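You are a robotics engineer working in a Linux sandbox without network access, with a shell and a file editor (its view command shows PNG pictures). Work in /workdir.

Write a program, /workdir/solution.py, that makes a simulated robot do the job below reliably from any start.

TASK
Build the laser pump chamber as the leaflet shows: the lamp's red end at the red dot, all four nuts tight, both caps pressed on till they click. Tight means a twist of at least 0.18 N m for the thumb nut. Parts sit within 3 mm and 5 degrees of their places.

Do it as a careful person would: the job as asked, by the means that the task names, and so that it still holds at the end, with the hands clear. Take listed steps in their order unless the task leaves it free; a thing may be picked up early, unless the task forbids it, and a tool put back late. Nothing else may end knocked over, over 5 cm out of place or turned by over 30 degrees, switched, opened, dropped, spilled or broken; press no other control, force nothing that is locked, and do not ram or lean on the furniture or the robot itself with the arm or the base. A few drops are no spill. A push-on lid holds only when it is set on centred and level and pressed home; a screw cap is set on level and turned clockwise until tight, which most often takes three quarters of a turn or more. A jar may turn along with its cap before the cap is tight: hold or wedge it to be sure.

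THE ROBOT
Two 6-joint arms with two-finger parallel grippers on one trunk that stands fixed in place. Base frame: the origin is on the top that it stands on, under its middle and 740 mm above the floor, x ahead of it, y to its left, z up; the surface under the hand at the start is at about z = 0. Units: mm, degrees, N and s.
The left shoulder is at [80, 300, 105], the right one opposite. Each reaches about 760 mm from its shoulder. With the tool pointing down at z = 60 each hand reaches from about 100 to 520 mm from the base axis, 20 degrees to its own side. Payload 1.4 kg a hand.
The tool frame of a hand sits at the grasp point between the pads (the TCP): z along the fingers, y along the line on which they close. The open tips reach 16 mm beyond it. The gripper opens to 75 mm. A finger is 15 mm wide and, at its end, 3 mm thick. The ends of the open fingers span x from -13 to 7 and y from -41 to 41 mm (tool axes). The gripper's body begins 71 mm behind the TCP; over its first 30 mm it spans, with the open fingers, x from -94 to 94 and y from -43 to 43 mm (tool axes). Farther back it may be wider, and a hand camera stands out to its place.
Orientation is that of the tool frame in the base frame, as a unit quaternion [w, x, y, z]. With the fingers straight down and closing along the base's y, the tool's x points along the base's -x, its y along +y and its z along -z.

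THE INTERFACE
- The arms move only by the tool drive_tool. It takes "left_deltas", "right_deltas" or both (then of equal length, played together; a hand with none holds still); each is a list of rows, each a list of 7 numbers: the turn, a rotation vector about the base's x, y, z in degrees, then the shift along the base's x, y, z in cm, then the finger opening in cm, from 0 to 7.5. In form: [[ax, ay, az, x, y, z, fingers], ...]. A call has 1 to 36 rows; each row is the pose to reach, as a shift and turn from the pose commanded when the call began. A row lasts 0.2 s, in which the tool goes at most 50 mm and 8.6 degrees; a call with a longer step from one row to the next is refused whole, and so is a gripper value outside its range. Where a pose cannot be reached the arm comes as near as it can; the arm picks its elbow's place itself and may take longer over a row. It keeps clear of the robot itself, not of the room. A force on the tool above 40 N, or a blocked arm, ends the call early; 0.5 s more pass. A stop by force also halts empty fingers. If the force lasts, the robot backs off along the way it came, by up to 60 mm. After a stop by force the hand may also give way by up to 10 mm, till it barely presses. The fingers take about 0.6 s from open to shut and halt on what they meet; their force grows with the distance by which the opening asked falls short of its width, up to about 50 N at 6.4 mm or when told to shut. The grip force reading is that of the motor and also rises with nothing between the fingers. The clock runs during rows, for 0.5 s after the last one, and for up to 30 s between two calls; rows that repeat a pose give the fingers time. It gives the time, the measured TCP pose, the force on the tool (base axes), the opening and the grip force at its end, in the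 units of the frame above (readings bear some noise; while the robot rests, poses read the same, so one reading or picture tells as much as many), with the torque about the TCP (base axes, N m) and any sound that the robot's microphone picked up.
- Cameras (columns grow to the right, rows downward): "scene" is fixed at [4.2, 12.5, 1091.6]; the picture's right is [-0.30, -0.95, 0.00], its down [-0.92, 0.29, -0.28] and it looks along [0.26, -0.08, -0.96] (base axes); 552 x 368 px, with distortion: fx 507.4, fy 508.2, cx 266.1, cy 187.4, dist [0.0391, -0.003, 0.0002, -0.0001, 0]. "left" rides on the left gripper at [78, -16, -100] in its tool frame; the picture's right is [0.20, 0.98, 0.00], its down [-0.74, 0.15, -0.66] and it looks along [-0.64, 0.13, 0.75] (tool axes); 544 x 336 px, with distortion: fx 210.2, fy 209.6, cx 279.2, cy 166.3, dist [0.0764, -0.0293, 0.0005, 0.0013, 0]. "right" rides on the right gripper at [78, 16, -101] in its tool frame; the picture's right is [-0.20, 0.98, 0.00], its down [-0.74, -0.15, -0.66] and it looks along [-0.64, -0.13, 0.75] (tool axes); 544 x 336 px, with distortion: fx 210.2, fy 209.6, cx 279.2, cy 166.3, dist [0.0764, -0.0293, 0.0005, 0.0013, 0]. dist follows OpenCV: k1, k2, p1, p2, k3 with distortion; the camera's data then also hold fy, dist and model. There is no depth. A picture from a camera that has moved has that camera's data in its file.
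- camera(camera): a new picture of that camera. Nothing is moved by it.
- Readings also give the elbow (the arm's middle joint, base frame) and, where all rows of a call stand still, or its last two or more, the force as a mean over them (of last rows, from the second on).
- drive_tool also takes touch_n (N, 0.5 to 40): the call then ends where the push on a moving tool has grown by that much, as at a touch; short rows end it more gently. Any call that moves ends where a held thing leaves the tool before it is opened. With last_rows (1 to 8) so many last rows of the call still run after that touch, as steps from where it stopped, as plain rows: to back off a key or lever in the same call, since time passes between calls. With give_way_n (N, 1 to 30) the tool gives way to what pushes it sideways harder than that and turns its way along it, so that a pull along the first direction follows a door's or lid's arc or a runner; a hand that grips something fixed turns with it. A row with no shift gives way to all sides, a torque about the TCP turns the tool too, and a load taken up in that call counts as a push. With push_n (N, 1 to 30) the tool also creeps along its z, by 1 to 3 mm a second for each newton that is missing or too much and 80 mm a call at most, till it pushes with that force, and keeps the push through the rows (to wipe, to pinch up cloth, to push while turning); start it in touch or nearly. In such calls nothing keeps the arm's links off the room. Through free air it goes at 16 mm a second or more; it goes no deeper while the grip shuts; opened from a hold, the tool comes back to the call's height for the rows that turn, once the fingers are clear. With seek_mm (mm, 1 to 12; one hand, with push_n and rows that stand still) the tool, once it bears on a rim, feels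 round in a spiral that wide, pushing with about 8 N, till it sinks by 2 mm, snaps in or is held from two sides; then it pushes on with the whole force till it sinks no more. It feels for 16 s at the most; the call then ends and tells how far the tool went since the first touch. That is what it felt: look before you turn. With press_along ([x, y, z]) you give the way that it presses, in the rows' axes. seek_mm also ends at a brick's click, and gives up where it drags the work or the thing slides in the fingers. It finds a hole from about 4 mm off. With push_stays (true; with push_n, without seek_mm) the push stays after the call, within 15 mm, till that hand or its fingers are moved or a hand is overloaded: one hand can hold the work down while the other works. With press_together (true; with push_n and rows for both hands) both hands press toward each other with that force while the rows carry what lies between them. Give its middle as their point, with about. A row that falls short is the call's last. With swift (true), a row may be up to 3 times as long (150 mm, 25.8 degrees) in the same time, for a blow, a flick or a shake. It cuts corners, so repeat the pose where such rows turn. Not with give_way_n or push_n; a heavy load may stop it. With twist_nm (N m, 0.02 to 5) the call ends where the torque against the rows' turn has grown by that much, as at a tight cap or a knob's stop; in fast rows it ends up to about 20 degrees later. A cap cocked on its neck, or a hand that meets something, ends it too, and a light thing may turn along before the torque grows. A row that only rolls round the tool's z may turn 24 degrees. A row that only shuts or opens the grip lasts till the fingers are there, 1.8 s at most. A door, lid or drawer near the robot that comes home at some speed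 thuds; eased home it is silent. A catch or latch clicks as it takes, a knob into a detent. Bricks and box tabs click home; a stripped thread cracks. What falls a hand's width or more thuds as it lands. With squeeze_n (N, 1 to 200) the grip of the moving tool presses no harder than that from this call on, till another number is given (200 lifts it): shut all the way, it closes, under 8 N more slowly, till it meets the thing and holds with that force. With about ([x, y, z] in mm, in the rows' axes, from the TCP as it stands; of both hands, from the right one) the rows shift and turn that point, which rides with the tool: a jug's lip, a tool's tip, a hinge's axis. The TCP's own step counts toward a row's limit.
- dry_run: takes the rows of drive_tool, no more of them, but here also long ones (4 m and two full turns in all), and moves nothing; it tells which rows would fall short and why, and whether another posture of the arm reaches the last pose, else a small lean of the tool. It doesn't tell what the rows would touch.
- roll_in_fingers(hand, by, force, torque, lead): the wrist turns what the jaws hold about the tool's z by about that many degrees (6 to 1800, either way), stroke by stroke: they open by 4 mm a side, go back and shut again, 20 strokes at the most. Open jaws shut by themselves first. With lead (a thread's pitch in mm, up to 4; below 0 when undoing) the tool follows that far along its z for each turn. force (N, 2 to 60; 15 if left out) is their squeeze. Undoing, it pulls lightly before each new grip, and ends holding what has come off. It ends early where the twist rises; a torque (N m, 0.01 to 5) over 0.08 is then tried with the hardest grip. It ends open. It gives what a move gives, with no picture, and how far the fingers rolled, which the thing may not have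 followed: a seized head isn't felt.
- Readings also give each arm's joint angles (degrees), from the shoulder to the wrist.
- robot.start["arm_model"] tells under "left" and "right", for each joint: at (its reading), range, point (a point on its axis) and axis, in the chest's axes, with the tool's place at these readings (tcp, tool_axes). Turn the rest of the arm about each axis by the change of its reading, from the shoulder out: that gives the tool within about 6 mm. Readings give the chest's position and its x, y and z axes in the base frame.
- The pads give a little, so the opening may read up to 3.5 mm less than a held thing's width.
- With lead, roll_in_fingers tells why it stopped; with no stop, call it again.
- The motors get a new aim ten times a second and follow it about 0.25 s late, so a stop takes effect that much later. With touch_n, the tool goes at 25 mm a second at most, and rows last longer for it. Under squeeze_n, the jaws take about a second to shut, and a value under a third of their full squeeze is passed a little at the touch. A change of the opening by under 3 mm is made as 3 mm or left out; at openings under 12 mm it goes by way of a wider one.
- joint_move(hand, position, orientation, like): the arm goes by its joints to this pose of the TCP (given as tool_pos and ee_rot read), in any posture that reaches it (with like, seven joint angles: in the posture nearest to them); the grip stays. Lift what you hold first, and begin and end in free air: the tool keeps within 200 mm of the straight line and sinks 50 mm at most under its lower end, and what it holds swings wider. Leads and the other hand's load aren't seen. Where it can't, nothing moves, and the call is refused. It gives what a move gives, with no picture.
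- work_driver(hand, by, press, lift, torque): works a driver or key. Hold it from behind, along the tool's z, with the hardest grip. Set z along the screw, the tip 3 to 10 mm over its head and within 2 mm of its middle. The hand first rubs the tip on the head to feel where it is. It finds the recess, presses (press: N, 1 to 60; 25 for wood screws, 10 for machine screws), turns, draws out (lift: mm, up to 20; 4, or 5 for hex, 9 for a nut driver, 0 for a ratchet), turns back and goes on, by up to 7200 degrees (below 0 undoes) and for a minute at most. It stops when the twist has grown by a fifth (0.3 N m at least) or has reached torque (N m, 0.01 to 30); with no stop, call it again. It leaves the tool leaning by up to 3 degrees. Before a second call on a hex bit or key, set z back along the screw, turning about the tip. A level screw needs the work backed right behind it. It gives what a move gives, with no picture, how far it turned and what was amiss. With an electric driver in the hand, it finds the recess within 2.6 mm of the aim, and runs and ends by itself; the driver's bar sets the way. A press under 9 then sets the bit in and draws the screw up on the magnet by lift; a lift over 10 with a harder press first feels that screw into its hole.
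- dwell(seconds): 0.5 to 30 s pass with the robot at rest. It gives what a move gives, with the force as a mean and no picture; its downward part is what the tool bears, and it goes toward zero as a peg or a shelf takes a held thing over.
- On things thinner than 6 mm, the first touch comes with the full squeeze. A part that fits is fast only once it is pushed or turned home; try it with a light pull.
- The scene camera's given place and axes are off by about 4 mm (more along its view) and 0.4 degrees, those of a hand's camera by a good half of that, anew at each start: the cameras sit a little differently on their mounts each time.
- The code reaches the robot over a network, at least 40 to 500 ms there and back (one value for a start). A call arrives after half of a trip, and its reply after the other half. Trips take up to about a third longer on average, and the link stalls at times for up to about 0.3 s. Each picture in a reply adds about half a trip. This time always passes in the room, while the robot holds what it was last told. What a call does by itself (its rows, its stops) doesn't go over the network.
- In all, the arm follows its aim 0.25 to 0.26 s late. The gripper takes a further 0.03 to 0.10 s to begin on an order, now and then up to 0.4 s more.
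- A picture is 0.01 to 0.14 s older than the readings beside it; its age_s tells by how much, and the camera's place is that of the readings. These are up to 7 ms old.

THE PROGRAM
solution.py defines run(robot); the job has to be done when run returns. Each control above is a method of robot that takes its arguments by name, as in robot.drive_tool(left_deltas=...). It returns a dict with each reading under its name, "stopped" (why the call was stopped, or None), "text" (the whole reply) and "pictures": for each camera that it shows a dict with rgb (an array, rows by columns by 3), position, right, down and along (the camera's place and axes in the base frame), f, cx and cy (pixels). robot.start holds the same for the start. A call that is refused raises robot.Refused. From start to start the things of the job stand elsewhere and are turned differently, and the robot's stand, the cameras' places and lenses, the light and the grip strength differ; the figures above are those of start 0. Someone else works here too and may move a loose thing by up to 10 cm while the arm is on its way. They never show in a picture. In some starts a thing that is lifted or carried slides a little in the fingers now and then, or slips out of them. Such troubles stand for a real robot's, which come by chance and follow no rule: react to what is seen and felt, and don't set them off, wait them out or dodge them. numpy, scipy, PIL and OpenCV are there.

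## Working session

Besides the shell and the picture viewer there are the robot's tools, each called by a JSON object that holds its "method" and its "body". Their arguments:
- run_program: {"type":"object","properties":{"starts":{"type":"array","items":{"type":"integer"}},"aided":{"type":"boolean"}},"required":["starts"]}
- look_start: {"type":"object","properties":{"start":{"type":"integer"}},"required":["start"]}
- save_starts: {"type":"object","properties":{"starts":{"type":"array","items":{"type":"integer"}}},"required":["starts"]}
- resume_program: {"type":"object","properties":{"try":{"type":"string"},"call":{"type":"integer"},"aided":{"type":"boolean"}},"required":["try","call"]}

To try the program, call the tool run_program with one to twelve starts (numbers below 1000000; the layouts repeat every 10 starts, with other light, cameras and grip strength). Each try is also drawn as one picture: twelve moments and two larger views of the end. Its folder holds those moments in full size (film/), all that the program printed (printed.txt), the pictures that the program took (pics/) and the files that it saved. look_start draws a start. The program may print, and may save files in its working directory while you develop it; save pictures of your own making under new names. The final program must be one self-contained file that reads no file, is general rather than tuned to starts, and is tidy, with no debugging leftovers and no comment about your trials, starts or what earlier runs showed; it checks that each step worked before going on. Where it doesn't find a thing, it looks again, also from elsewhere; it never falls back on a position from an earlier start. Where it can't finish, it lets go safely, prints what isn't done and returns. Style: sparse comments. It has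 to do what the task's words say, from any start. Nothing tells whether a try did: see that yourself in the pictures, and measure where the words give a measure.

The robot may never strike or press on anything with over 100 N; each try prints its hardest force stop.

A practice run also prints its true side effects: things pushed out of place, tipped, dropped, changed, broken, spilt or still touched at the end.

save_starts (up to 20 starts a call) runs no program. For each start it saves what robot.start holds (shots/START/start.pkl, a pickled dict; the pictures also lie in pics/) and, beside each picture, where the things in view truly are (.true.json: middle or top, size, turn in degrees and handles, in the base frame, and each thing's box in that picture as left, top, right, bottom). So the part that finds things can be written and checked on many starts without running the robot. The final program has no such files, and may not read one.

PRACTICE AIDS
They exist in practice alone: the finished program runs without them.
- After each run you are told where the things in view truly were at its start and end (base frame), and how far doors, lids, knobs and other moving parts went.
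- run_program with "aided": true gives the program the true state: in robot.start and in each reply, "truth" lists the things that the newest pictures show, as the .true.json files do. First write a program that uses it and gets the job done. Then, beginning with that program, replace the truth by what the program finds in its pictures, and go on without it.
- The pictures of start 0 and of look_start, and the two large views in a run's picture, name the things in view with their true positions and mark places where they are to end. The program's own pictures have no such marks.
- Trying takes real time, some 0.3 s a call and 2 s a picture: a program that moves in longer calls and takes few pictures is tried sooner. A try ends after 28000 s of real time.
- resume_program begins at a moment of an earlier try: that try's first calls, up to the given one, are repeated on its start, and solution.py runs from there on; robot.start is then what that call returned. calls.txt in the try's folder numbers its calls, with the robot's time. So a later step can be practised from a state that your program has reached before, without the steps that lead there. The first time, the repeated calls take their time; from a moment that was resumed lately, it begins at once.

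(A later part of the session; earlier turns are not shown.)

View /workdir/v/a.png

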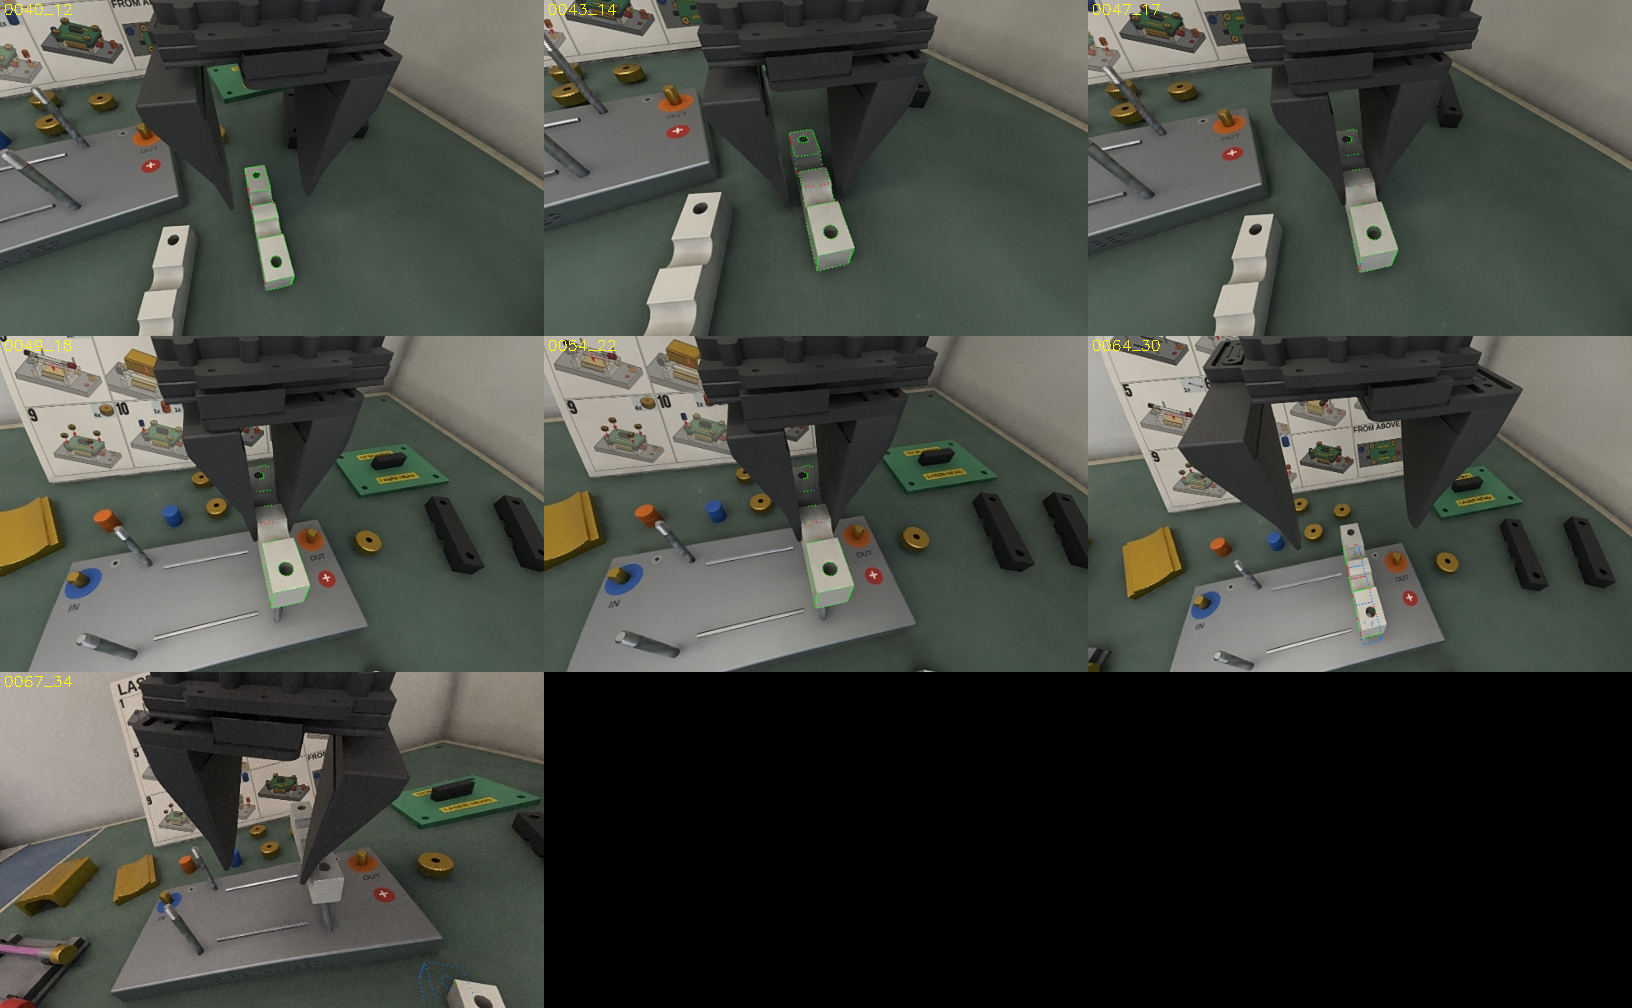

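```bash
cd /workdir; ls; wc -l dev/*.py; cat dev/p1_geom.py
```

```text
dev
geo.py
mont.py
pics
rp.sh
runs
shots
solution.py
start0
v
   26 dev/bundle.py
   66 dev/devrun.py
   59 dev/kin.py
   19 dev/lab.py
   27 dev/models0.py
   49 dev/models1.py
  357 dev/p1_geom.py
  178 dev/p2_vis.py
   89 dev/p3_kin.py
  104 dev/p4_arm.py
  163 dev/p5_world.py
  232 dev/p6_job.py
  168 dev/vis.py
 1537 total
"""Assembles the laser pump chamber with two arms, guided by their hand cameras.

Every part has an edge model that is fitted to the pictures. The base plate serves as the
reference from which the errors of the arms' own pose readings are learnt.
"""
import copy
import functools
import itertools
import math

import cv2
import numpy as np
from scipy.optimize import least_squares
from scipy.spatial import ConvexHull
from scipy.spatial.transform import Rotation

UP = np.array([0.0, 0.0, 1.0])
DOWN = np.diag([-1.0, 1.0, -1.0, 1.0])


# ---------------------------------------------------------------- frames

def frame(rot=np.eye(3), pos=(0, 0, 0)):
    m = np.eye(4)
    m[:3, :3], m[:3, 3] = rot, pos
    return m


def turn(degrees):
    return cv2.Rodrigues(np.radians(np.asarray(degrees, float)))[0]


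def angles(rot):
    return Rotation.from_matrix(rot).as_rotvec(degrees=True)


def twist(x):
    return frame(turn(x[3:6]), x[:3])


def at(x, y, z=0.0, yaw=0.0):
    return twist([x, y, z, 0, 0, yaw])


def nudge(m, x):
    """Shifts a frame by x[:3] and turns it about its own origin by x[3:], in the outer axes."""
    return frame(turn(x[3:6]) @ m[:3, :3], m[:3, 3] + x[:3])


def offset(a, b):
    """The nudge that takes frame a to frame b."""
    return np.concatenate([b[..., :3, 3] - a[..., :3, 3],
                           angles(b[..., :3, :3] @ a[..., :3, :3].swapaxes(-1, -2))], -1)


def raised(m, dz):
    return at(0, 0, dz) @ m


def tilt(m):
    return math.degrees(math.acos(np.clip(m[2, 2], -1, 1)))


def inv(m):
    return frame(m[:3, :3].T, -m[:3, :3].T @ m[:3, 3])


def apply(m, points):
    return np.asarray(points, float) @ m[:3, :3].T + m[:3, 3]


def unit(v):
    v = np.asarray(v, float)
    return v / np.maximum(np.linalg.norm(v, axis=-1, keepdims=True), 1e-9)


def norm(v):
    return float(np.linalg.norm(v))


def yaw_of(m):
    return math.degrees(math.atan2(-m[0, 1], m[1, 1]))


def corners(lo, hi):
    return np.array(list(itertools.product(*zip(lo, hi))), float)


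def tool_pose(x, y, z, yaw=0.0, pitch=0.0):
    """Fingers down; yaw 0 closes along y, and pitch swings the tips away from the camera."""
    return at(x, y, z, yaw) @ twist([0, 0, 0, 0, -pitch, 0]) @ DOWN


# ---------------------------------------------------------------- shapes

class Shape:
    """Sampled edges for fitting, and convex solids for occlusion and clearance."""

    def __init__(self, step=3.0):
        self.step = step
        self.samples = np.zeros((0, 12))  # point, tangent, normals of the two faces
        self.tubes, self.solids = [], []
        self.corners = np.zeros((0, 3))

    def line(self, a, b, n1, n2, trim=1.0):
        a, b = np.array(a, float), np.array(b, float)
        length = norm(b - a)
        if length > 2 * trim + 0.2:
            n = max(1, round(length / self.step))
            ts = (trim + (length - 2 * trim) * (np.arange(n) + 0.5) / n) / length
            self.samples = np.vstack([self.samples] + [np.r_[a + (b - a) * t, unit(b - a), n1, n2] for t in ts])
        return self

    def ring(self, centre, radius, n, axis=UP, rim=False):
        spokes = self.spokes(axis, n)
        rows = [np.r_[centre + radius * e, np.cross(axis, e), axis, e if rim else axis] for e in spokes]
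        self.samples = np.vstack([self.samples] + rows)
        return self

    @staticmethod
    def spokes(axis, n):
        u = unit(np.cross(axis, [0.3, 0.5, 0.81]))
        t = np.arange(n) * 2 * math.pi / n
        return np.outer(np.cos(t), u) + np.outer(np.sin(t), np.cross(axis, u))

    def solid(self, points):
        points = np.array(points, float)
        self.solids.append((np.unique(ConvexHull(points).equations.round(4), axis=0), points))
        self.corners = np.vstack([self.corners, points])
        return self

    def block(self, lo, hi):
        return self.solid(corners(lo, hi))

    def cylinder(self, a, b, radius, ends=(True, True), n=20, opaque=True):
        a, b = np.array(a, float), np.array(b, float)
        axis = unit(b - a)
        for end, sign, shown in zip((a, b), (-1, 1), ends):
            if shown:
                self.ring(end, radius, n, sign * axis, rim=True)
        self.tubes.append((a + axis, b - axis, radius, max(2, round(norm(b - a) / self.step))))
        if opaque:
            self.solid([end + radius * e for end in (a, b) for e in self.spokes(axis, 12)])
        return self

    def prism(self, profile, half, smooth=()):
        """Edges of an (x, z) profile, given anticlockwise, drawn out along y."""
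        points = np.array([(x, 0, z) for x, z in profile], float)
        along = unit(np.roll(points, -1, 0) - points)
        normals = np.c_[along[:, 2], np.zeros(len(points)), -along[:, 0]]
        y = np.array([0, 1.0, 0])
        for i, p in enumerate(points):
            j = (i + 1) % len(points)
            if i not in smooth:
                self.line(p - half * y, p + half * y, normals[i - 1], normals[i])
            for s in (-1, 1):
                self.line(p + s * half * y, points[j] + s * half * y, normals[i], s * y,
                          0 if i in smooth or j in smooth else 1)
        return self

    def box(self, x, y, z0, z1):
        return self.prism([(-x, z0), (x, z0), (x, z1), (-x, z1)], y).block((-x, -y, z0), (x, y, z1))

    def edges(self, eye):
        """Points and tangents of the edges that can be seen from eye."""
        s = self.samples
        to_eye = unit(eye - s[:, :3])
        s = s[np.maximum((to_eye * s[:, 6:9]).sum(1), (to_eye * s[:, 9:]).sum(1)) > 0.08]
        points, tangents = [s[:, :3]], [s[:, 3:6]]
        for a, b, radius, n in self.tubes:
            axis = unit(b - a)
            out = eye - a - axis * ((eye - a) @ axis)
            k = radius / max(norm(out), 1e-6)
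            for side in (-1, 1) if k < 0.9 else ():
                rim = radius * (unit(out) * k + side * np.cross(axis, unit(out)) * math.sqrt(1 - k * k))
                points.append(a + rim + np.outer((np.arange(n) + 0.5) / n, b - a))
                tangents.append(np.tile(axis, (n, 1)))
        points, tangents = np.vstack(points), np.vstack(tangents)
        seen = ~self.hides(eye, points, -0.35)
        return points[seen], tangents[seen]

    def hides(self, eye, points, grow):
        hidden = np.zeros(len(points), bool)
        for planes, _ in self.solids:
            rate = (points - eye) @ planes[:, :3].T
            t = (grow - planes[:, :3] @ eye - planes[:, 3]) / np.where(np.abs(rate) < 1e-9, 1e-9, rate)
            enter, leave = np.where(rate < 0, t, 0).max(1), np.where(rate >= 0, t, 1).min(1)
            hidden |= np.maximum(enter, 0) < np.minimum(leave, 1)
        return hidden


# Base frame: the middle of the plate's top. Parts stand on their origin; tubes lie through theirs.
PLATE, STUD_TOP, PORT_TOP = 20.2, 59.2, 14.0
STUDS = [(36, -54), (-36, 54), (36, 54), (-36, -54)]
SPOTS = {'blue': (30, 107, 0), 'orange': (30, -107, 0), 'red': (-13, -107, 0)}


def base_shape():
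    s = Shape(4).block((-54.5, -124.5, -PLATE), (54.5, 124.5, -1.25))
    for e in (-1, 1):
        s.line((54.5 * e, -124.5, -1.25), (54.5 * e, 124.5, -1.25), (e, 0, 0), UP)
        s.line((-54.5, 124.5 * e, -1.25), (54.5, 124.5 * e, -1.25), (0, e, 0), UP)
        s.ring((30, 107 * e, 0), 13.85, 28).ring((44, 85 * e, 0), 1.65, 8)
        s.cylinder((30, 107 * e, 0), (30, 107 * e, 13.8), 3.9, (False, True), 12)
    for x, y in STUDS:
        s.cylinder((x, y, 0), (x, y, STUD_TOP - 1), 2.95, (False, False))
        s.ring((x, y, STUD_TOP), 1.9, 10, rim=True)
    return s.ring(SPOTS['red'], 7.87, 24)


def bar_shape(height, notched_top):
    level, sign = (height, -1) if notched_top else (0, 1)
    notches = [(c - 6.5 * math.cos(t), level + sign * 6.5 * math.sin(t))
               for c in (-13, 13) for t in np.linspace(0, math.pi, 7)]
    if notched_top:
        profile, first = [(-46, 0), (46, 0), (46, height)] + notches[::-1] + [(-46, height)], 4
    else:
        profile, first = [(-46, 0)] + notches + [(46, 0), (46, height), (-46, height)], 2
    s = Shape(2.5).prism(profile, 9, [first + i + j for i in (0, 7) for j in range(5)])
    s.block((-46, -9, 0 if notched_top else 6.5), (46, 9, height - 6.5 if notched_top else height))
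    for a, b in ((-46, -19.5), (-6.5, 6.5), (19.5, 46)):
        s.block((a, -9, 0), (b, 9, height))
    return s.ring((-36, 0, height), 3.5, 14).ring((36, 0, height), 3.5, 14)


def cover_shape():
    s = Shape(3).box(48, 66, 0, 7.8).box(6.6, 21.6, 7.8, 25.3)
    for x, y in STUDS:
        s.ring((x, y, 7.8), 3.7, 14)
    for e in (-1, 1):
        label = [(22 * e, -30.1, 7.8), (34.1 * e, -30.1, 7.8), (34.1 * e, 30.1, 7.8), (22 * e, 30.1, 7.8)]
        for i in range(4):
            s.line(label[i - 1], label[i], UP, UP)
    return s


def flat_shape():
    trough = [(20.7 * t, 8.7 + 5.4 * t * t) for t in np.linspace(1, -1, 7)]
    s = Shape(3).prism([(-27, 0), (27, 0), (27, 10), (20.7, 10)] + trough + [(-20.7, 10), (-27, 10)], 44, range(5, 10))
    for e in (-1, 1):
        s.block((20.7 * e, -44, 0), (27 * e, 44, 10))
        s.solid([(x * e, y, z) for x, z in ((0, 0), (0, 8.2), (20.7, 13), (20.7, 0)) for y in (-44, 44)])
    return s


def arch_shape():
    inner = [(-21.4, 0), (-21.4, 14), (-18.4, 21.2), (-11.3, 24.2)]
    outer = [(27, 0), (27, 26.7), (23.6, 30.4)]
    profile = inner + [(-x, z) for x, z in inner[::-1]] + outer + [(-x, z) for x, z in outer[::-1]]
    s = Shape(3).prism(profile, 44, range(1, 7))
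    s.solid([(x * e, y, z) for e in (-1, 1) for x, z in [(27, 24.2)] + outer[1:] for y in (-44, 44)])
    return s.block((21.4, -44, 0), (27, 44, 24.2)).block((-21.4, -44, 0), (-27, 44, 24.2))


def tube_shape(half, core):
    s = Shape(2.5)
    for e in (-1, 1):
        s.cylinder((0, 64.7 * e, 0), (0, half * e, 0), 8.45)
        s.cylinder((0, 42.6 * e, 0), (0, 64.7 * e, 0), 5.95, (True, False))
    return s.cylinder((0, -42.6, 0), (0, 42.6, 0), core, (False, False))


def nut_shape():
    s = Shape(2).cylinder((0, 0, 4), (0, 0, 14.6), 12.8, n=28).ring((0, 0, 15), 3.2, 12)
    return s.cylinder((0, 0, 0), (0, 0, 4), 6.5, (False, False))


def cap_shape():
    return Shape(2).cylinder((0, 0, 0), (0, 0, 22), 8.9, n=24)


def finger_edges(gap):
    """The outline of both fingers as a hand camera sees it while they are wide open."""
    s = Shape(2.5)
    outline = [(6.27, 23.26, -48.98), (6.45, 7.49, -11.45), (6.13, 2.88, 15.8), (6.38, 0.1, 15.78), None,
               (1.72, 0.26, 16.42), (-4.62, 0.1, 15.94), (-17.46, 0.14, 1.88), (-47.9, 2.2, -31.5)]
    for e in (-1, 1):
        for a, b in zip(outline, outline[1:]):
            if a and b:
                s.line(*((np.array([a, b]) + [0, gap / 2, 0]) * [1, e, 1]), (1, 0, 0), (1, 0, 0), 0.8)
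    return s


def hand_solids(gap):
    """Convex pieces of the gripper, in the tool frame."""
    levels = [(16.2, -4.8, 3), (-10, -28.5, 7.5), (-52, -66, 25.5), (-71, -66, 25.5)]
    pieces = [[(x, e * (gap / 2 + y), z) for z, back, thick in pair for x in (back, 6.8) for y in (0, thick)]
              for e in (-1, 1) for pair in zip(levels, levels[1:])]
    pieces.append(corners((-80, -56, -68), (14, 56, -130)))
    return np.array(pieces, float)


def cloud(pieces, spacing):
    """Points all over the faces of six-sided pieces, each given by its corners."""
    points = []
    for piece in np.reshape(pieces, (-1, 2, 2, 2, 3)):
        counts = [2 + int(np.linalg.norm(np.diff(piece, axis=i), axis=-1).max() / spacing) for i in range(3)]
        u, v, w = (g.reshape(-1, 1) for g in np.meshgrid(*(np.linspace(0, 1, n) for n in counts)))
        weights = np.hstack([a * b * c for a in (1 - u, u) for b in (1 - v, v) for c in (1 - w, w)])
        points.append(weights[(weights == 0).any(1)] @ piece.reshape(8, 3))
    return np.vstack(points)


@functools.lru_cache(None)
def hand_points(gap):
    body = [corners((-94, -56, -67), (14, 56, -70)), corners((14, -42, -72), (104, 42, -75))]
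    return np.vstack([cloud(hand_solids(gap)[:-1], 6), cloud(body, 7)])


# ---------------------------------------------------------------- parts

class Kind:
    """What is known of a sort of part.

    patches: boxes inside it, each of one colour. grips: where the fingertips go, the hand's yaw
    and the width. axis: the one that it is round about. entry: how far over its seat it hangs free.
    """

    def __init__(self, name, shape, patches, grips, entry, axis=None, two_way=True, squeeze=45):
        self.name, self.shape, self.grips, self.entry = name, shape, grips, entry
        self.axis, self.squeeze = axis, squeeze
        self.patches = [(colour, corners(lo, hi)) for colour, lo, hi in patches]
        self.spins = [at(0, 0, 0, a) for a in range(0, 360, 15 if axis == 2 else 180 if two_way else 360)]
        self.points = cloud([corners(shape.corners.min(0), shape.corners.max(0))], 8)

    def align(self, pose, like):
        """Of all the frames that describe this pose, the one nearest to another."""
        poses = [pose @ spin for spin in self.spins]
        if self.axis is not None:
            i, j = (self.axis + 1) % 3, (self.axis + 2) % 3
            for k, m in enumerate(poses):
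                r = m[:3, :3].T @ like[:3, :3]
                spin = math.degrees(math.atan2(r[j, i] - r[i, j], r[i, i] + r[j, j]))
                poses[k] = m @ frame(turn(spin * np.eye(3)[self.axis]))
        return min(poses, key=lambda m: norm(offset(m, like)[3:]))


SADDLE = Kind('saddle', bar_shape(24, True), [('white', (-45, -8, 20), (45, 8, 24))],
              [((x, 0, 7), 0, 18) for x in (0, -20, 20)], STUD_TOP)
CLAMP = Kind('clamp', bar_shape(18, False), [('black', (-45, -8, 3), (45, 8, 17))],
             [((39, 0, 4), 0, 18), ((37, 0, 4), 0, 18)], STUD_TOP - 24)
FLAT = Kind('flat reflector', flat_shape(), [('gold', (-26, -43, 2), (26, 43, 10))],
            [((0, y, 3.5), 90, 54) for y in (0, 8, 16, -8, -16)], 24)
ARCH = Kind('arched reflector', arch_shape(), [('gold', (-26, -43, 20), (26, 43, 28))],
            [((0, y, 14), 90, 54) for y in (0, 8, -8)], 21)
ROD = Kind('laser rod', tube_shape(76, 3.3),
           [('pink', (-3, -41, 0), (3, 41, 0))] + [('gold', (-7, 66 * e, -2), (7, 75 * e, 2)) for e in (-1, 1)],
           [((0, y, -5), 90, 10) for y in (0, 10, -10)], 8, axis=1, squeeze=20)
LAMP = Kind('lamp', tube_shape(86, 5),
            [('red', (-7, -85, -2), (7, -66, 2)), ('grey', (-5, -64, -1), (5, -44, 1)), ('grey', (-5, 44, -1), (5, 64, 1))],
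            [((0, y, -5), 90, 10) for y in (0, 10, -10)], 8, axis=1, two_way=False, squeeze=20)
COVER = Kind('cover', cover_shape(), [('green', (-47, -65, 2), (47, 65, 8))],
             [((0, 0, 11), 0, 44), ((0, 0, 11), 90, 14)], STUD_TOP - 42)
NUT = Kind('thumb nut', nut_shape(), [('gold', (-10, -10, 6), (10, 10, 14))], [((0, 0, 3), 0, 26)], STUD_TOP - 50, axis=2)
CAPS = {colour: Kind(colour + ' cap', cap_shape(), [(colour, (-7, -7, 2), (7, 7, 21))], [((0, 0, 6), 0, 18)],
                     PORT_TOP, axis=2) for colour in ('blue', 'orange')}
BASE = base_shape()
```

```bash
cd /workdir; cat dev/p2_vis.py dev/p3_kin.py
```

```text
# ---------------------------------------------------------------- pictures

CELL = 3
GRID = np.mgrid[110:600:CELL, -500:460:CELL, 0:1].transpose(3, 1, 2, 0)[0].astype(float)


class View:
    """One picture of a hand camera. Frames given to its methods are in the camera's axes."""

    def __init__(self, picture):
        self.image = picture['rgb'].astype(np.float32)
        self.focal = np.array([picture['f'], picture.get('fy', picture['f'])])
        self.centre = np.array([picture['cx'], picture['cy']])
        self.dist = np.array(picture.get('dist', np.zeros(5)), float)
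        self.free = np.zeros(self.image.shape[:2], bool)
        self.free[3:-3, 3:-3] = True
        self.pose = self.colours = None

    def classify(self, grey):
        """Sorts the pixels by colour, given how a grey as bright as the table looks."""
        f = np.log(cv2.GaussianBlur(self.image, (0, 0), 0.8) + 4) - grey
        light, a, b = f.mean(2), f[..., 0] - f[..., 1], f[..., 2] - f[..., 1]
        plain = np.hypot(a, b) < 0.13
        self.colours = {
            'white': plain & (light > 0.55), 'grey': plain & (a > -0.07) & (light > -0.2),
            'black': (light < -0.42) & (a > -0.1) & (a < 0.15) & (b > -0.15),
            'gold': (a > -0.05) & (a < 0.2 - 0.25 * b) & (b < -0.42), 'orange': (a > 0.2 - 0.25 * b) & (b < -0.45),
            'red': (a > 0.55) & (b > -0.4), 'pink': (a > 0.12) & (b > 0.08),
            'blue': (a < -0.3) & (b > 0.42), 'green': (a < -0.32) & (b < -0.14)}

    def blobs(self, colour, z):
        _, _, stats, middles = cv2.connectedComponentsWithStats((self.colours[colour] & self.free).astype(np.uint8))
        middles = middles[1:][stats[1:, 4] > 50]
        return self.on_level(middles, z) if len(middles) else []

    def from_above(self, layer, z):
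        """A layer of the picture laid onto the table's grid at height z; 0.4 where nothing is seen."""
        points = apply(inv(self.pose), GRID + z * UP).astype(np.float32)
        pixels = self.project(points).astype(np.float32)
        pixels[(points[..., 2] < 30) | ((points * points).sum(2) > 430 ** 2)] = -9
        return cv2.remap(np.where(self.free, layer, 0.4).astype(np.float32), pixels, None, cv2.INTER_LINEAR,
                         borderValue=0.4)

    def search(self, kind, lie, count):
        """The likeliest places for a part that lies on the table like the frame lie."""
        if (self.colours[kind.patches[0][0]] & self.free).sum() < 40:
            return []
        boxes = [apply(lie, box) for _, box in kind.patches]
        maps = [np.minimum(*(self.from_above(self.colours[colour], z) for z in (box[:, 2].min(), box[:, 2].max())))
                for (colour, _), box in zip(kind.patches, boxes)]
        cells = np.argwhere(cv2.blur(maps[0], (2, 2)) > 0.7)
        if len(cells) < 4:
            return []
        half = int(np.linalg.norm(np.vstack(boxes)[:, :2], axis=1).max() / CELL) + 5
        window = tuple(slice(max(lo - 2 * half, 0), hi + 2 * half) for lo, hi in zip(cells.min(0), cells.max(0)))
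        grid = GRID[window]
        yaws = np.arange(0, 360 / (len(kind.spins) if abs(lie[2, 2]) > 0.9 else 1), 15 if half < 13 else 6)
        scores = np.zeros((len(yaws),) + grid.shape[:2], np.float32)
        for score, yaw in zip(scores, yaws):
            for layer, box in zip(maps, boxes):
                inner = np.zeros((2 * half + 1,) * 2, np.uint8)
                hull = cv2.convexHull((8 * (apply(at(0, 0, 0, yaw), box)[:, 1::-1] / CELL + half)).astype(np.int32))
                cv2.fillConvexPoly(inner, hull, 1, shift=3)
                band = cv2.dilate(inner, None, iterations=3) - cv2.dilate(inner, None)
                score += cv2.filter2D(layer[window], -1, inner / inner.sum() - band / band.sum()) / len(maps)
        found, best = [], scores.max(0)
        while len(found) < count and best.max() > 0.35:
            i, j = np.unravel_index(best.argmax(), best.shape)
            found.append(at(*grid[i, j], yaws[scores[:, i, j].argmax()]) @ lie)
            best[np.linalg.norm(grid - grid[i, j], axis=2) < 18] = 0
        return found

    def filling(self, kind, m):
        """The share of the part's patches that is in view, and the share of that in the right colour."""
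        seen, right = [], []
        for colour, box in kind.patches:
            points = apply(m, cloud([box], 4))
            pixels = self.project(points)
            free = self.lookup(self.free, pixels) & (points[:, 2] > 15)
            seen.append(free.mean())
            right.append((self.lookup(self.colours[colour], pixels) & free).mean())
        return min(seen[0], np.mean(seen)), min(right[0] / (seen[0] + 1e-6), sum(right) / (sum(seen) + 1e-6))

    def hide(self, shape, m):
        self.free &= ~self.silhouette([points for _, points in shape.solids], m, 2)

    def project(self, points):
        z = np.maximum(points[..., 2], 1e-3)
        x, y = points[..., 0] / z, points[..., 1] / z
        r = np.minimum(x * x + y * y, 2.6)
        k1, k2, p1, p2, k3 = self.dist
        g = 1 + r * (k1 + r * (k2 + r * k3))
        return np.stack([x * g + 2 * p1 * x * y + p2 * (r + 2 * x * x),
                         y * g + p1 * (r + 2 * y * y) + 2 * p2 * x * y], -1) * self.focal + self.centre

    def on_level(self, pixels, z):
        """Where the rays through these pixels meet a level plane, in the world."""
        k = np.array([[self.focal[0], 0, self.centre[0]], [0, self.focal[1], self.centre[1]], [0, 0, 1]])
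        flat = cv2.undistortPoints(np.array(pixels, float).reshape(-1, 1, 2), k, self.dist).reshape(-1, 2)
        rays = np.c_[flat, np.ones(len(flat))] @ self.pose[:3, :3].T
        return self.pose[:3, 3] + rays * ((z - self.pose[2, 3]) / np.minimum(rays[:, 2:], -1e-3))

    def lookup(self, layer, pixels):
        h, w = self.free.shape
        i = np.clip(pixels.round(), 0, [w - 1, h - 1]).astype(int)
        return layer[i[..., 1], i[..., 0]]

    def silhouette(self, pieces, m, grow=0):
        mask = np.zeros(self.free.shape, np.uint8)
        for points in pieces:
            points = apply(m, points)
            if points[:, 2].max() > 10:
                points[:, 2] = np.maximum(points[:, 2], 10)
                hull = cv2.convexHull((8 * self.project(points).clip(-3000, 3000)).astype(np.int32))
                cv2.fillConvexPoly(mask, hull, 1, shift=3)
        return (cv2.dilate(mask, np.ones((2 * grow + 1,) * 2, np.uint8)) if grow else mask) > 0

    def outline(self, shape, m, others=()):
        """The shape's visible edge points, their pixels and their normals in the picture."""
        points, tangents = shape.edges(inv(m)[:3, 3])
        seen = apply(m, points)
        pixels = self.project(seen)
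        step = self.project(apply(m, points + 0.2 * tangents)) - pixels
        ok = self.lookup(self.free, pixels) & (seen[:, 2] > 15)
        ok &= np.linalg.norm(step, axis=1) * seen[:, 2] > 0.05 * self.focal[0]
        for other, pose in others:
            back = inv(pose)
            ok[ok] = ~other.hides(back[:3, 3], apply(back, seen[ok]), -0.1)
        step = unit(step[ok])
        return points[ok], pixels[ok], np.c_[-step[:, 1], step[:, 0]]

    def snap(self, pixels, normals, reach):
        """Distance along each normal to the likeliest image edge, and a weight for it."""
        k = np.arange(-reach - 1.5, reach + 1.6, 0.5)
        grid = pixels[:, None] + normals[:, None] * k[:, None]
        along = np.c_[normals[:, 1], -normals[:, 0]][:, None]
        line = sum(cv2.remap(self.image, (grid + a * along).astype(np.float32), None, cv2.INTER_CUBIC,
                             borderMode=cv2.BORDER_REPLICATE) for a in (-1.2, 0, 1.2)) / 3
        slope = np.linalg.norm(line[:, 3:-1] + line[:, 4:] - line[:, :-4] - line[:, 1:-3], axis=2) / 2
        before, mid, after, k = slope[:, :-2], slope[:, 1:-1], slope[:, 2:], k[3:-3]
        score = ((mid >= before) & (mid > after)) * mid / (mid + 25) * np.exp(-0.5 * (k / (0.7 * reach)) ** 2)
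        rows, i = np.arange(len(pixels)), score.argmax(1)
        a, b, c = before[rows, i], mid[rows, i], after[rows, i]
        found = score.max(1) > 0
        return found * (k[i] + 0.25 * (a - c) / np.minimum(a - 2 * b + c, -1e-6)), found * b * b / (b * b + 144)

    def fit(self, items, sigma, reaches=(5, 3, 2, 2), start=None):
        """Finds the parameters x, near zero by sigma, that lay the models' edges on the picture's.

        items(x) gives (shape, frame, fitted) for each model; those not fitted only hide others.
        Returns x and the share of the edge points that match.
        """
        sigma = np.array(sigma, float)
        x = np.zeros(len(sigma)) if start is None else np.array(start, float)
        share = 0.0
        for reach in reaches:
            now = items(x)
            varied = [items(x + d) for d in 0.01 * np.eye(len(x))]
            rows = []
            for i, (shape, m, fitted) in enumerate(now):
                if fitted:
                    points, pixels, normals = self.outline(shape, m, [o[:2] for o in now[:i] + now[i + 1:]])
                    if len(points):
                        moved = np.array([self.project(apply(v[i][1], points)) - pixels for v in varied])
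                        rows.append((100 * (moved * normals).sum(2).T, *self.snap(pixels, normals, reach)))
            if sum(len(r[0]) for r in rows) < 12:
                return x, 0.0
            jac, error, weight = (np.concatenate(a) for a in zip(*rows))
            step = np.zeros(len(x))
            for scale in np.geomspace(reach / 2, max(0.45, reach / 5), 5):
                w = weight / (1 + ((error - jac @ step) / scale) ** 2) ** 2 / 0.36
                step = np.linalg.solve(jac.T @ (jac * w[:, None]) + np.diag(sigma ** -2),
                                       jac.T @ (w * error) - x / sigma ** 2)
            x = x + step
            share = float((weight * np.exp(-0.5 * ((error - jac @ step) / 0.7) ** 2)).mean())
        return x, share


# ---------------------------------------------------------------- kinematics

class Chain:
    """An arm's kinematics, with the errors of its readings as learnt from sightings of the base."""

    # Joint offsets, sag of joints 2 to 5 under gravity, a turn of the camera, a shift and turn of the whole arm.
    TYPICAL = np.array([0, -0.5, -0.45, 0.3, 0, 0, -0.5, -0.3, -0.45, -0.2, 0, -0.1, 0, 0, 0, 0.3, 0])
    SPREAD = np.array([0.4, 0.5, 0.3, 2.5, 2, 2, 0.15, 0.12, 0.2, 0.2, 0.15, 0.15, 0.1, 6, 6, 0.8, 1])
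    PLAY = np.array([0.13, 0.08, 0.04, 0.06, 0.07, 0.05])

    def __init__(self, start, side):
        model = start['arm_model'][side]
        ranges = np.array(model['range'], float)
        self.joints = np.flatnonzero(ranges[:, 1] > ranges[:, 0])
        self.low, self.high = ranges[self.joints].T
        self.home = np.array(model['at'], float)[self.joints]
        chest = frame(np.array(start['chest axes']).T, start['chest position'])
        self.points = apply(chest, model['point'])[self.joints]
        self.axes = unit(np.array(model['axis'])[self.joints] @ chest[:3, :3].T)
        self.tool = chest @ frame(Rotation.from_matrix(np.array(model['tool_axes']).T).as_matrix(), model['tcp'])
        self.screws = np.zeros((6, 4, 4))
        for screw, axis, point in zip(self.screws, self.axes, self.points):
            screw[:3, :3], screw[:3, 3] = np.cross(np.eye(3), axis), np.cross(point, axis)
        self.errors = self.TYPICAL.copy()
        self.sightings = []

    def nominal(self, q):
        """Tool frames as the motors tell them, and their Jacobians, for rows of joint angles."""
        m = np.tile(np.eye(4), (len(q), 1, 1))
        axes, points = [], []
        for screw, axis, point, a in zip(self.screws, self.axes, self.points, np.radians(q - self.home).T):
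            axes.append(m[:, :3, :3] @ axis)
            points.append(m[:, :3, :3] @ point + m[:, :3, 3])
            a = a[:, None, None]
            m = m @ (np.eye(4) + np.sin(a) * screw + (1 - np.cos(a)) * (screw @ screw))
        m = m @ self.tool
        axes = np.array(axes)
        return m, np.dstack([np.radians(np.cross(axes, m[:, :3, 3] - points)), axes]).transpose(1, 2, 0)

    def actual(self, q, errors=None):
        errors = self.errors if errors is None else errors
        q = np.vstack([self.home, q])
        sag = self.nominal(q)[1][:, 2] / 4 * np.r_[0, errors[6:10], 0]
        m, jac = self.nominal(q + errors[:6] + sag)
        m[:, :3, 3] += self.tool[:3, 3] - m[0, :3, 3]
        return at(*errors[13:]) @ m[1:] @ frame(turn(errors[10:13])), jac[1:]

    def solve(self, goals, forward=None, start=None, firmness=4.0, margin=2.5):
        """Joint angles for these tool frames, and by how much each is missed.

        With little firmness the tool leans where a joint would pass its limit.
        """
        goals, forward = np.array(goals), forward or self.actual
        q = np.tile(self.home if start is None else start, (len(goals), 1))
        weight = np.r_[1, 1, 1, [firmness] * 3]
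        for _ in range(25):
            m, jac = forward(q)
            miss = offset(m, goals)
            jac = jac * weight[:, None]
            over = q - np.clip(q, self.low + margin, self.high - margin)
            normal = jac.transpose(0, 2, 1) @ jac + np.eye(6) * (0.01 + 2000 * (over != 0))[:, None]
            pull = jac.transpose(0, 2, 1) @ (miss * weight)[..., None] - 2000 * over[..., None]
            step = np.linalg.solve(normal, pull)[..., 0]
            q = q + step * 25 / np.maximum(25, np.abs(step).max(1, keepdims=True))
            if np.abs(step).max() < 0.003:
                break
        return q, np.abs(offset(forward(q)[0], goals)).max(1)

    def learn(self, q, seen, base, slack=1e-3):
        """Refits the errors to the base as seen in the tool frame; the newest sighting counts most.

        With slack, the base's own place is fitted too. Returns that place.
        """
        self.sightings.append((q, seen))
        qs, poses = (np.array(a) for a in zip(*self.sightings))
        weight = np.tile([1.5, 1.5, 1.5, 3, 3, 4], (len(qs), 1))
        weight[:-1] *= min(1, math.sqrt(8 / len(qs)))
        weight[-1] *= 1 if slack > 1 else 2.5
        spread = np.r_[self.SPREAD, slack, slack, slack]

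        def residuals(x):
            place = nudge(base, [x[-3], x[-2], 0, 0, 0, x[-1]])
            miss = offset(self.actual(qs, x[:-3])[0] @ poses, place) * weight
            return np.r_[miss.ravel(), (x - np.r_[self.TYPICAL, 0, 0, 0]) / spread]
        x = least_squares(residuals, np.r_[self.errors, 0, 0, 0], x_scale=spread, max_nfev=8).x
        self.errors = x[:-3]
        return nudge(base, [x[-3], x[-2], 0, 0, 0, x[-1]])
```

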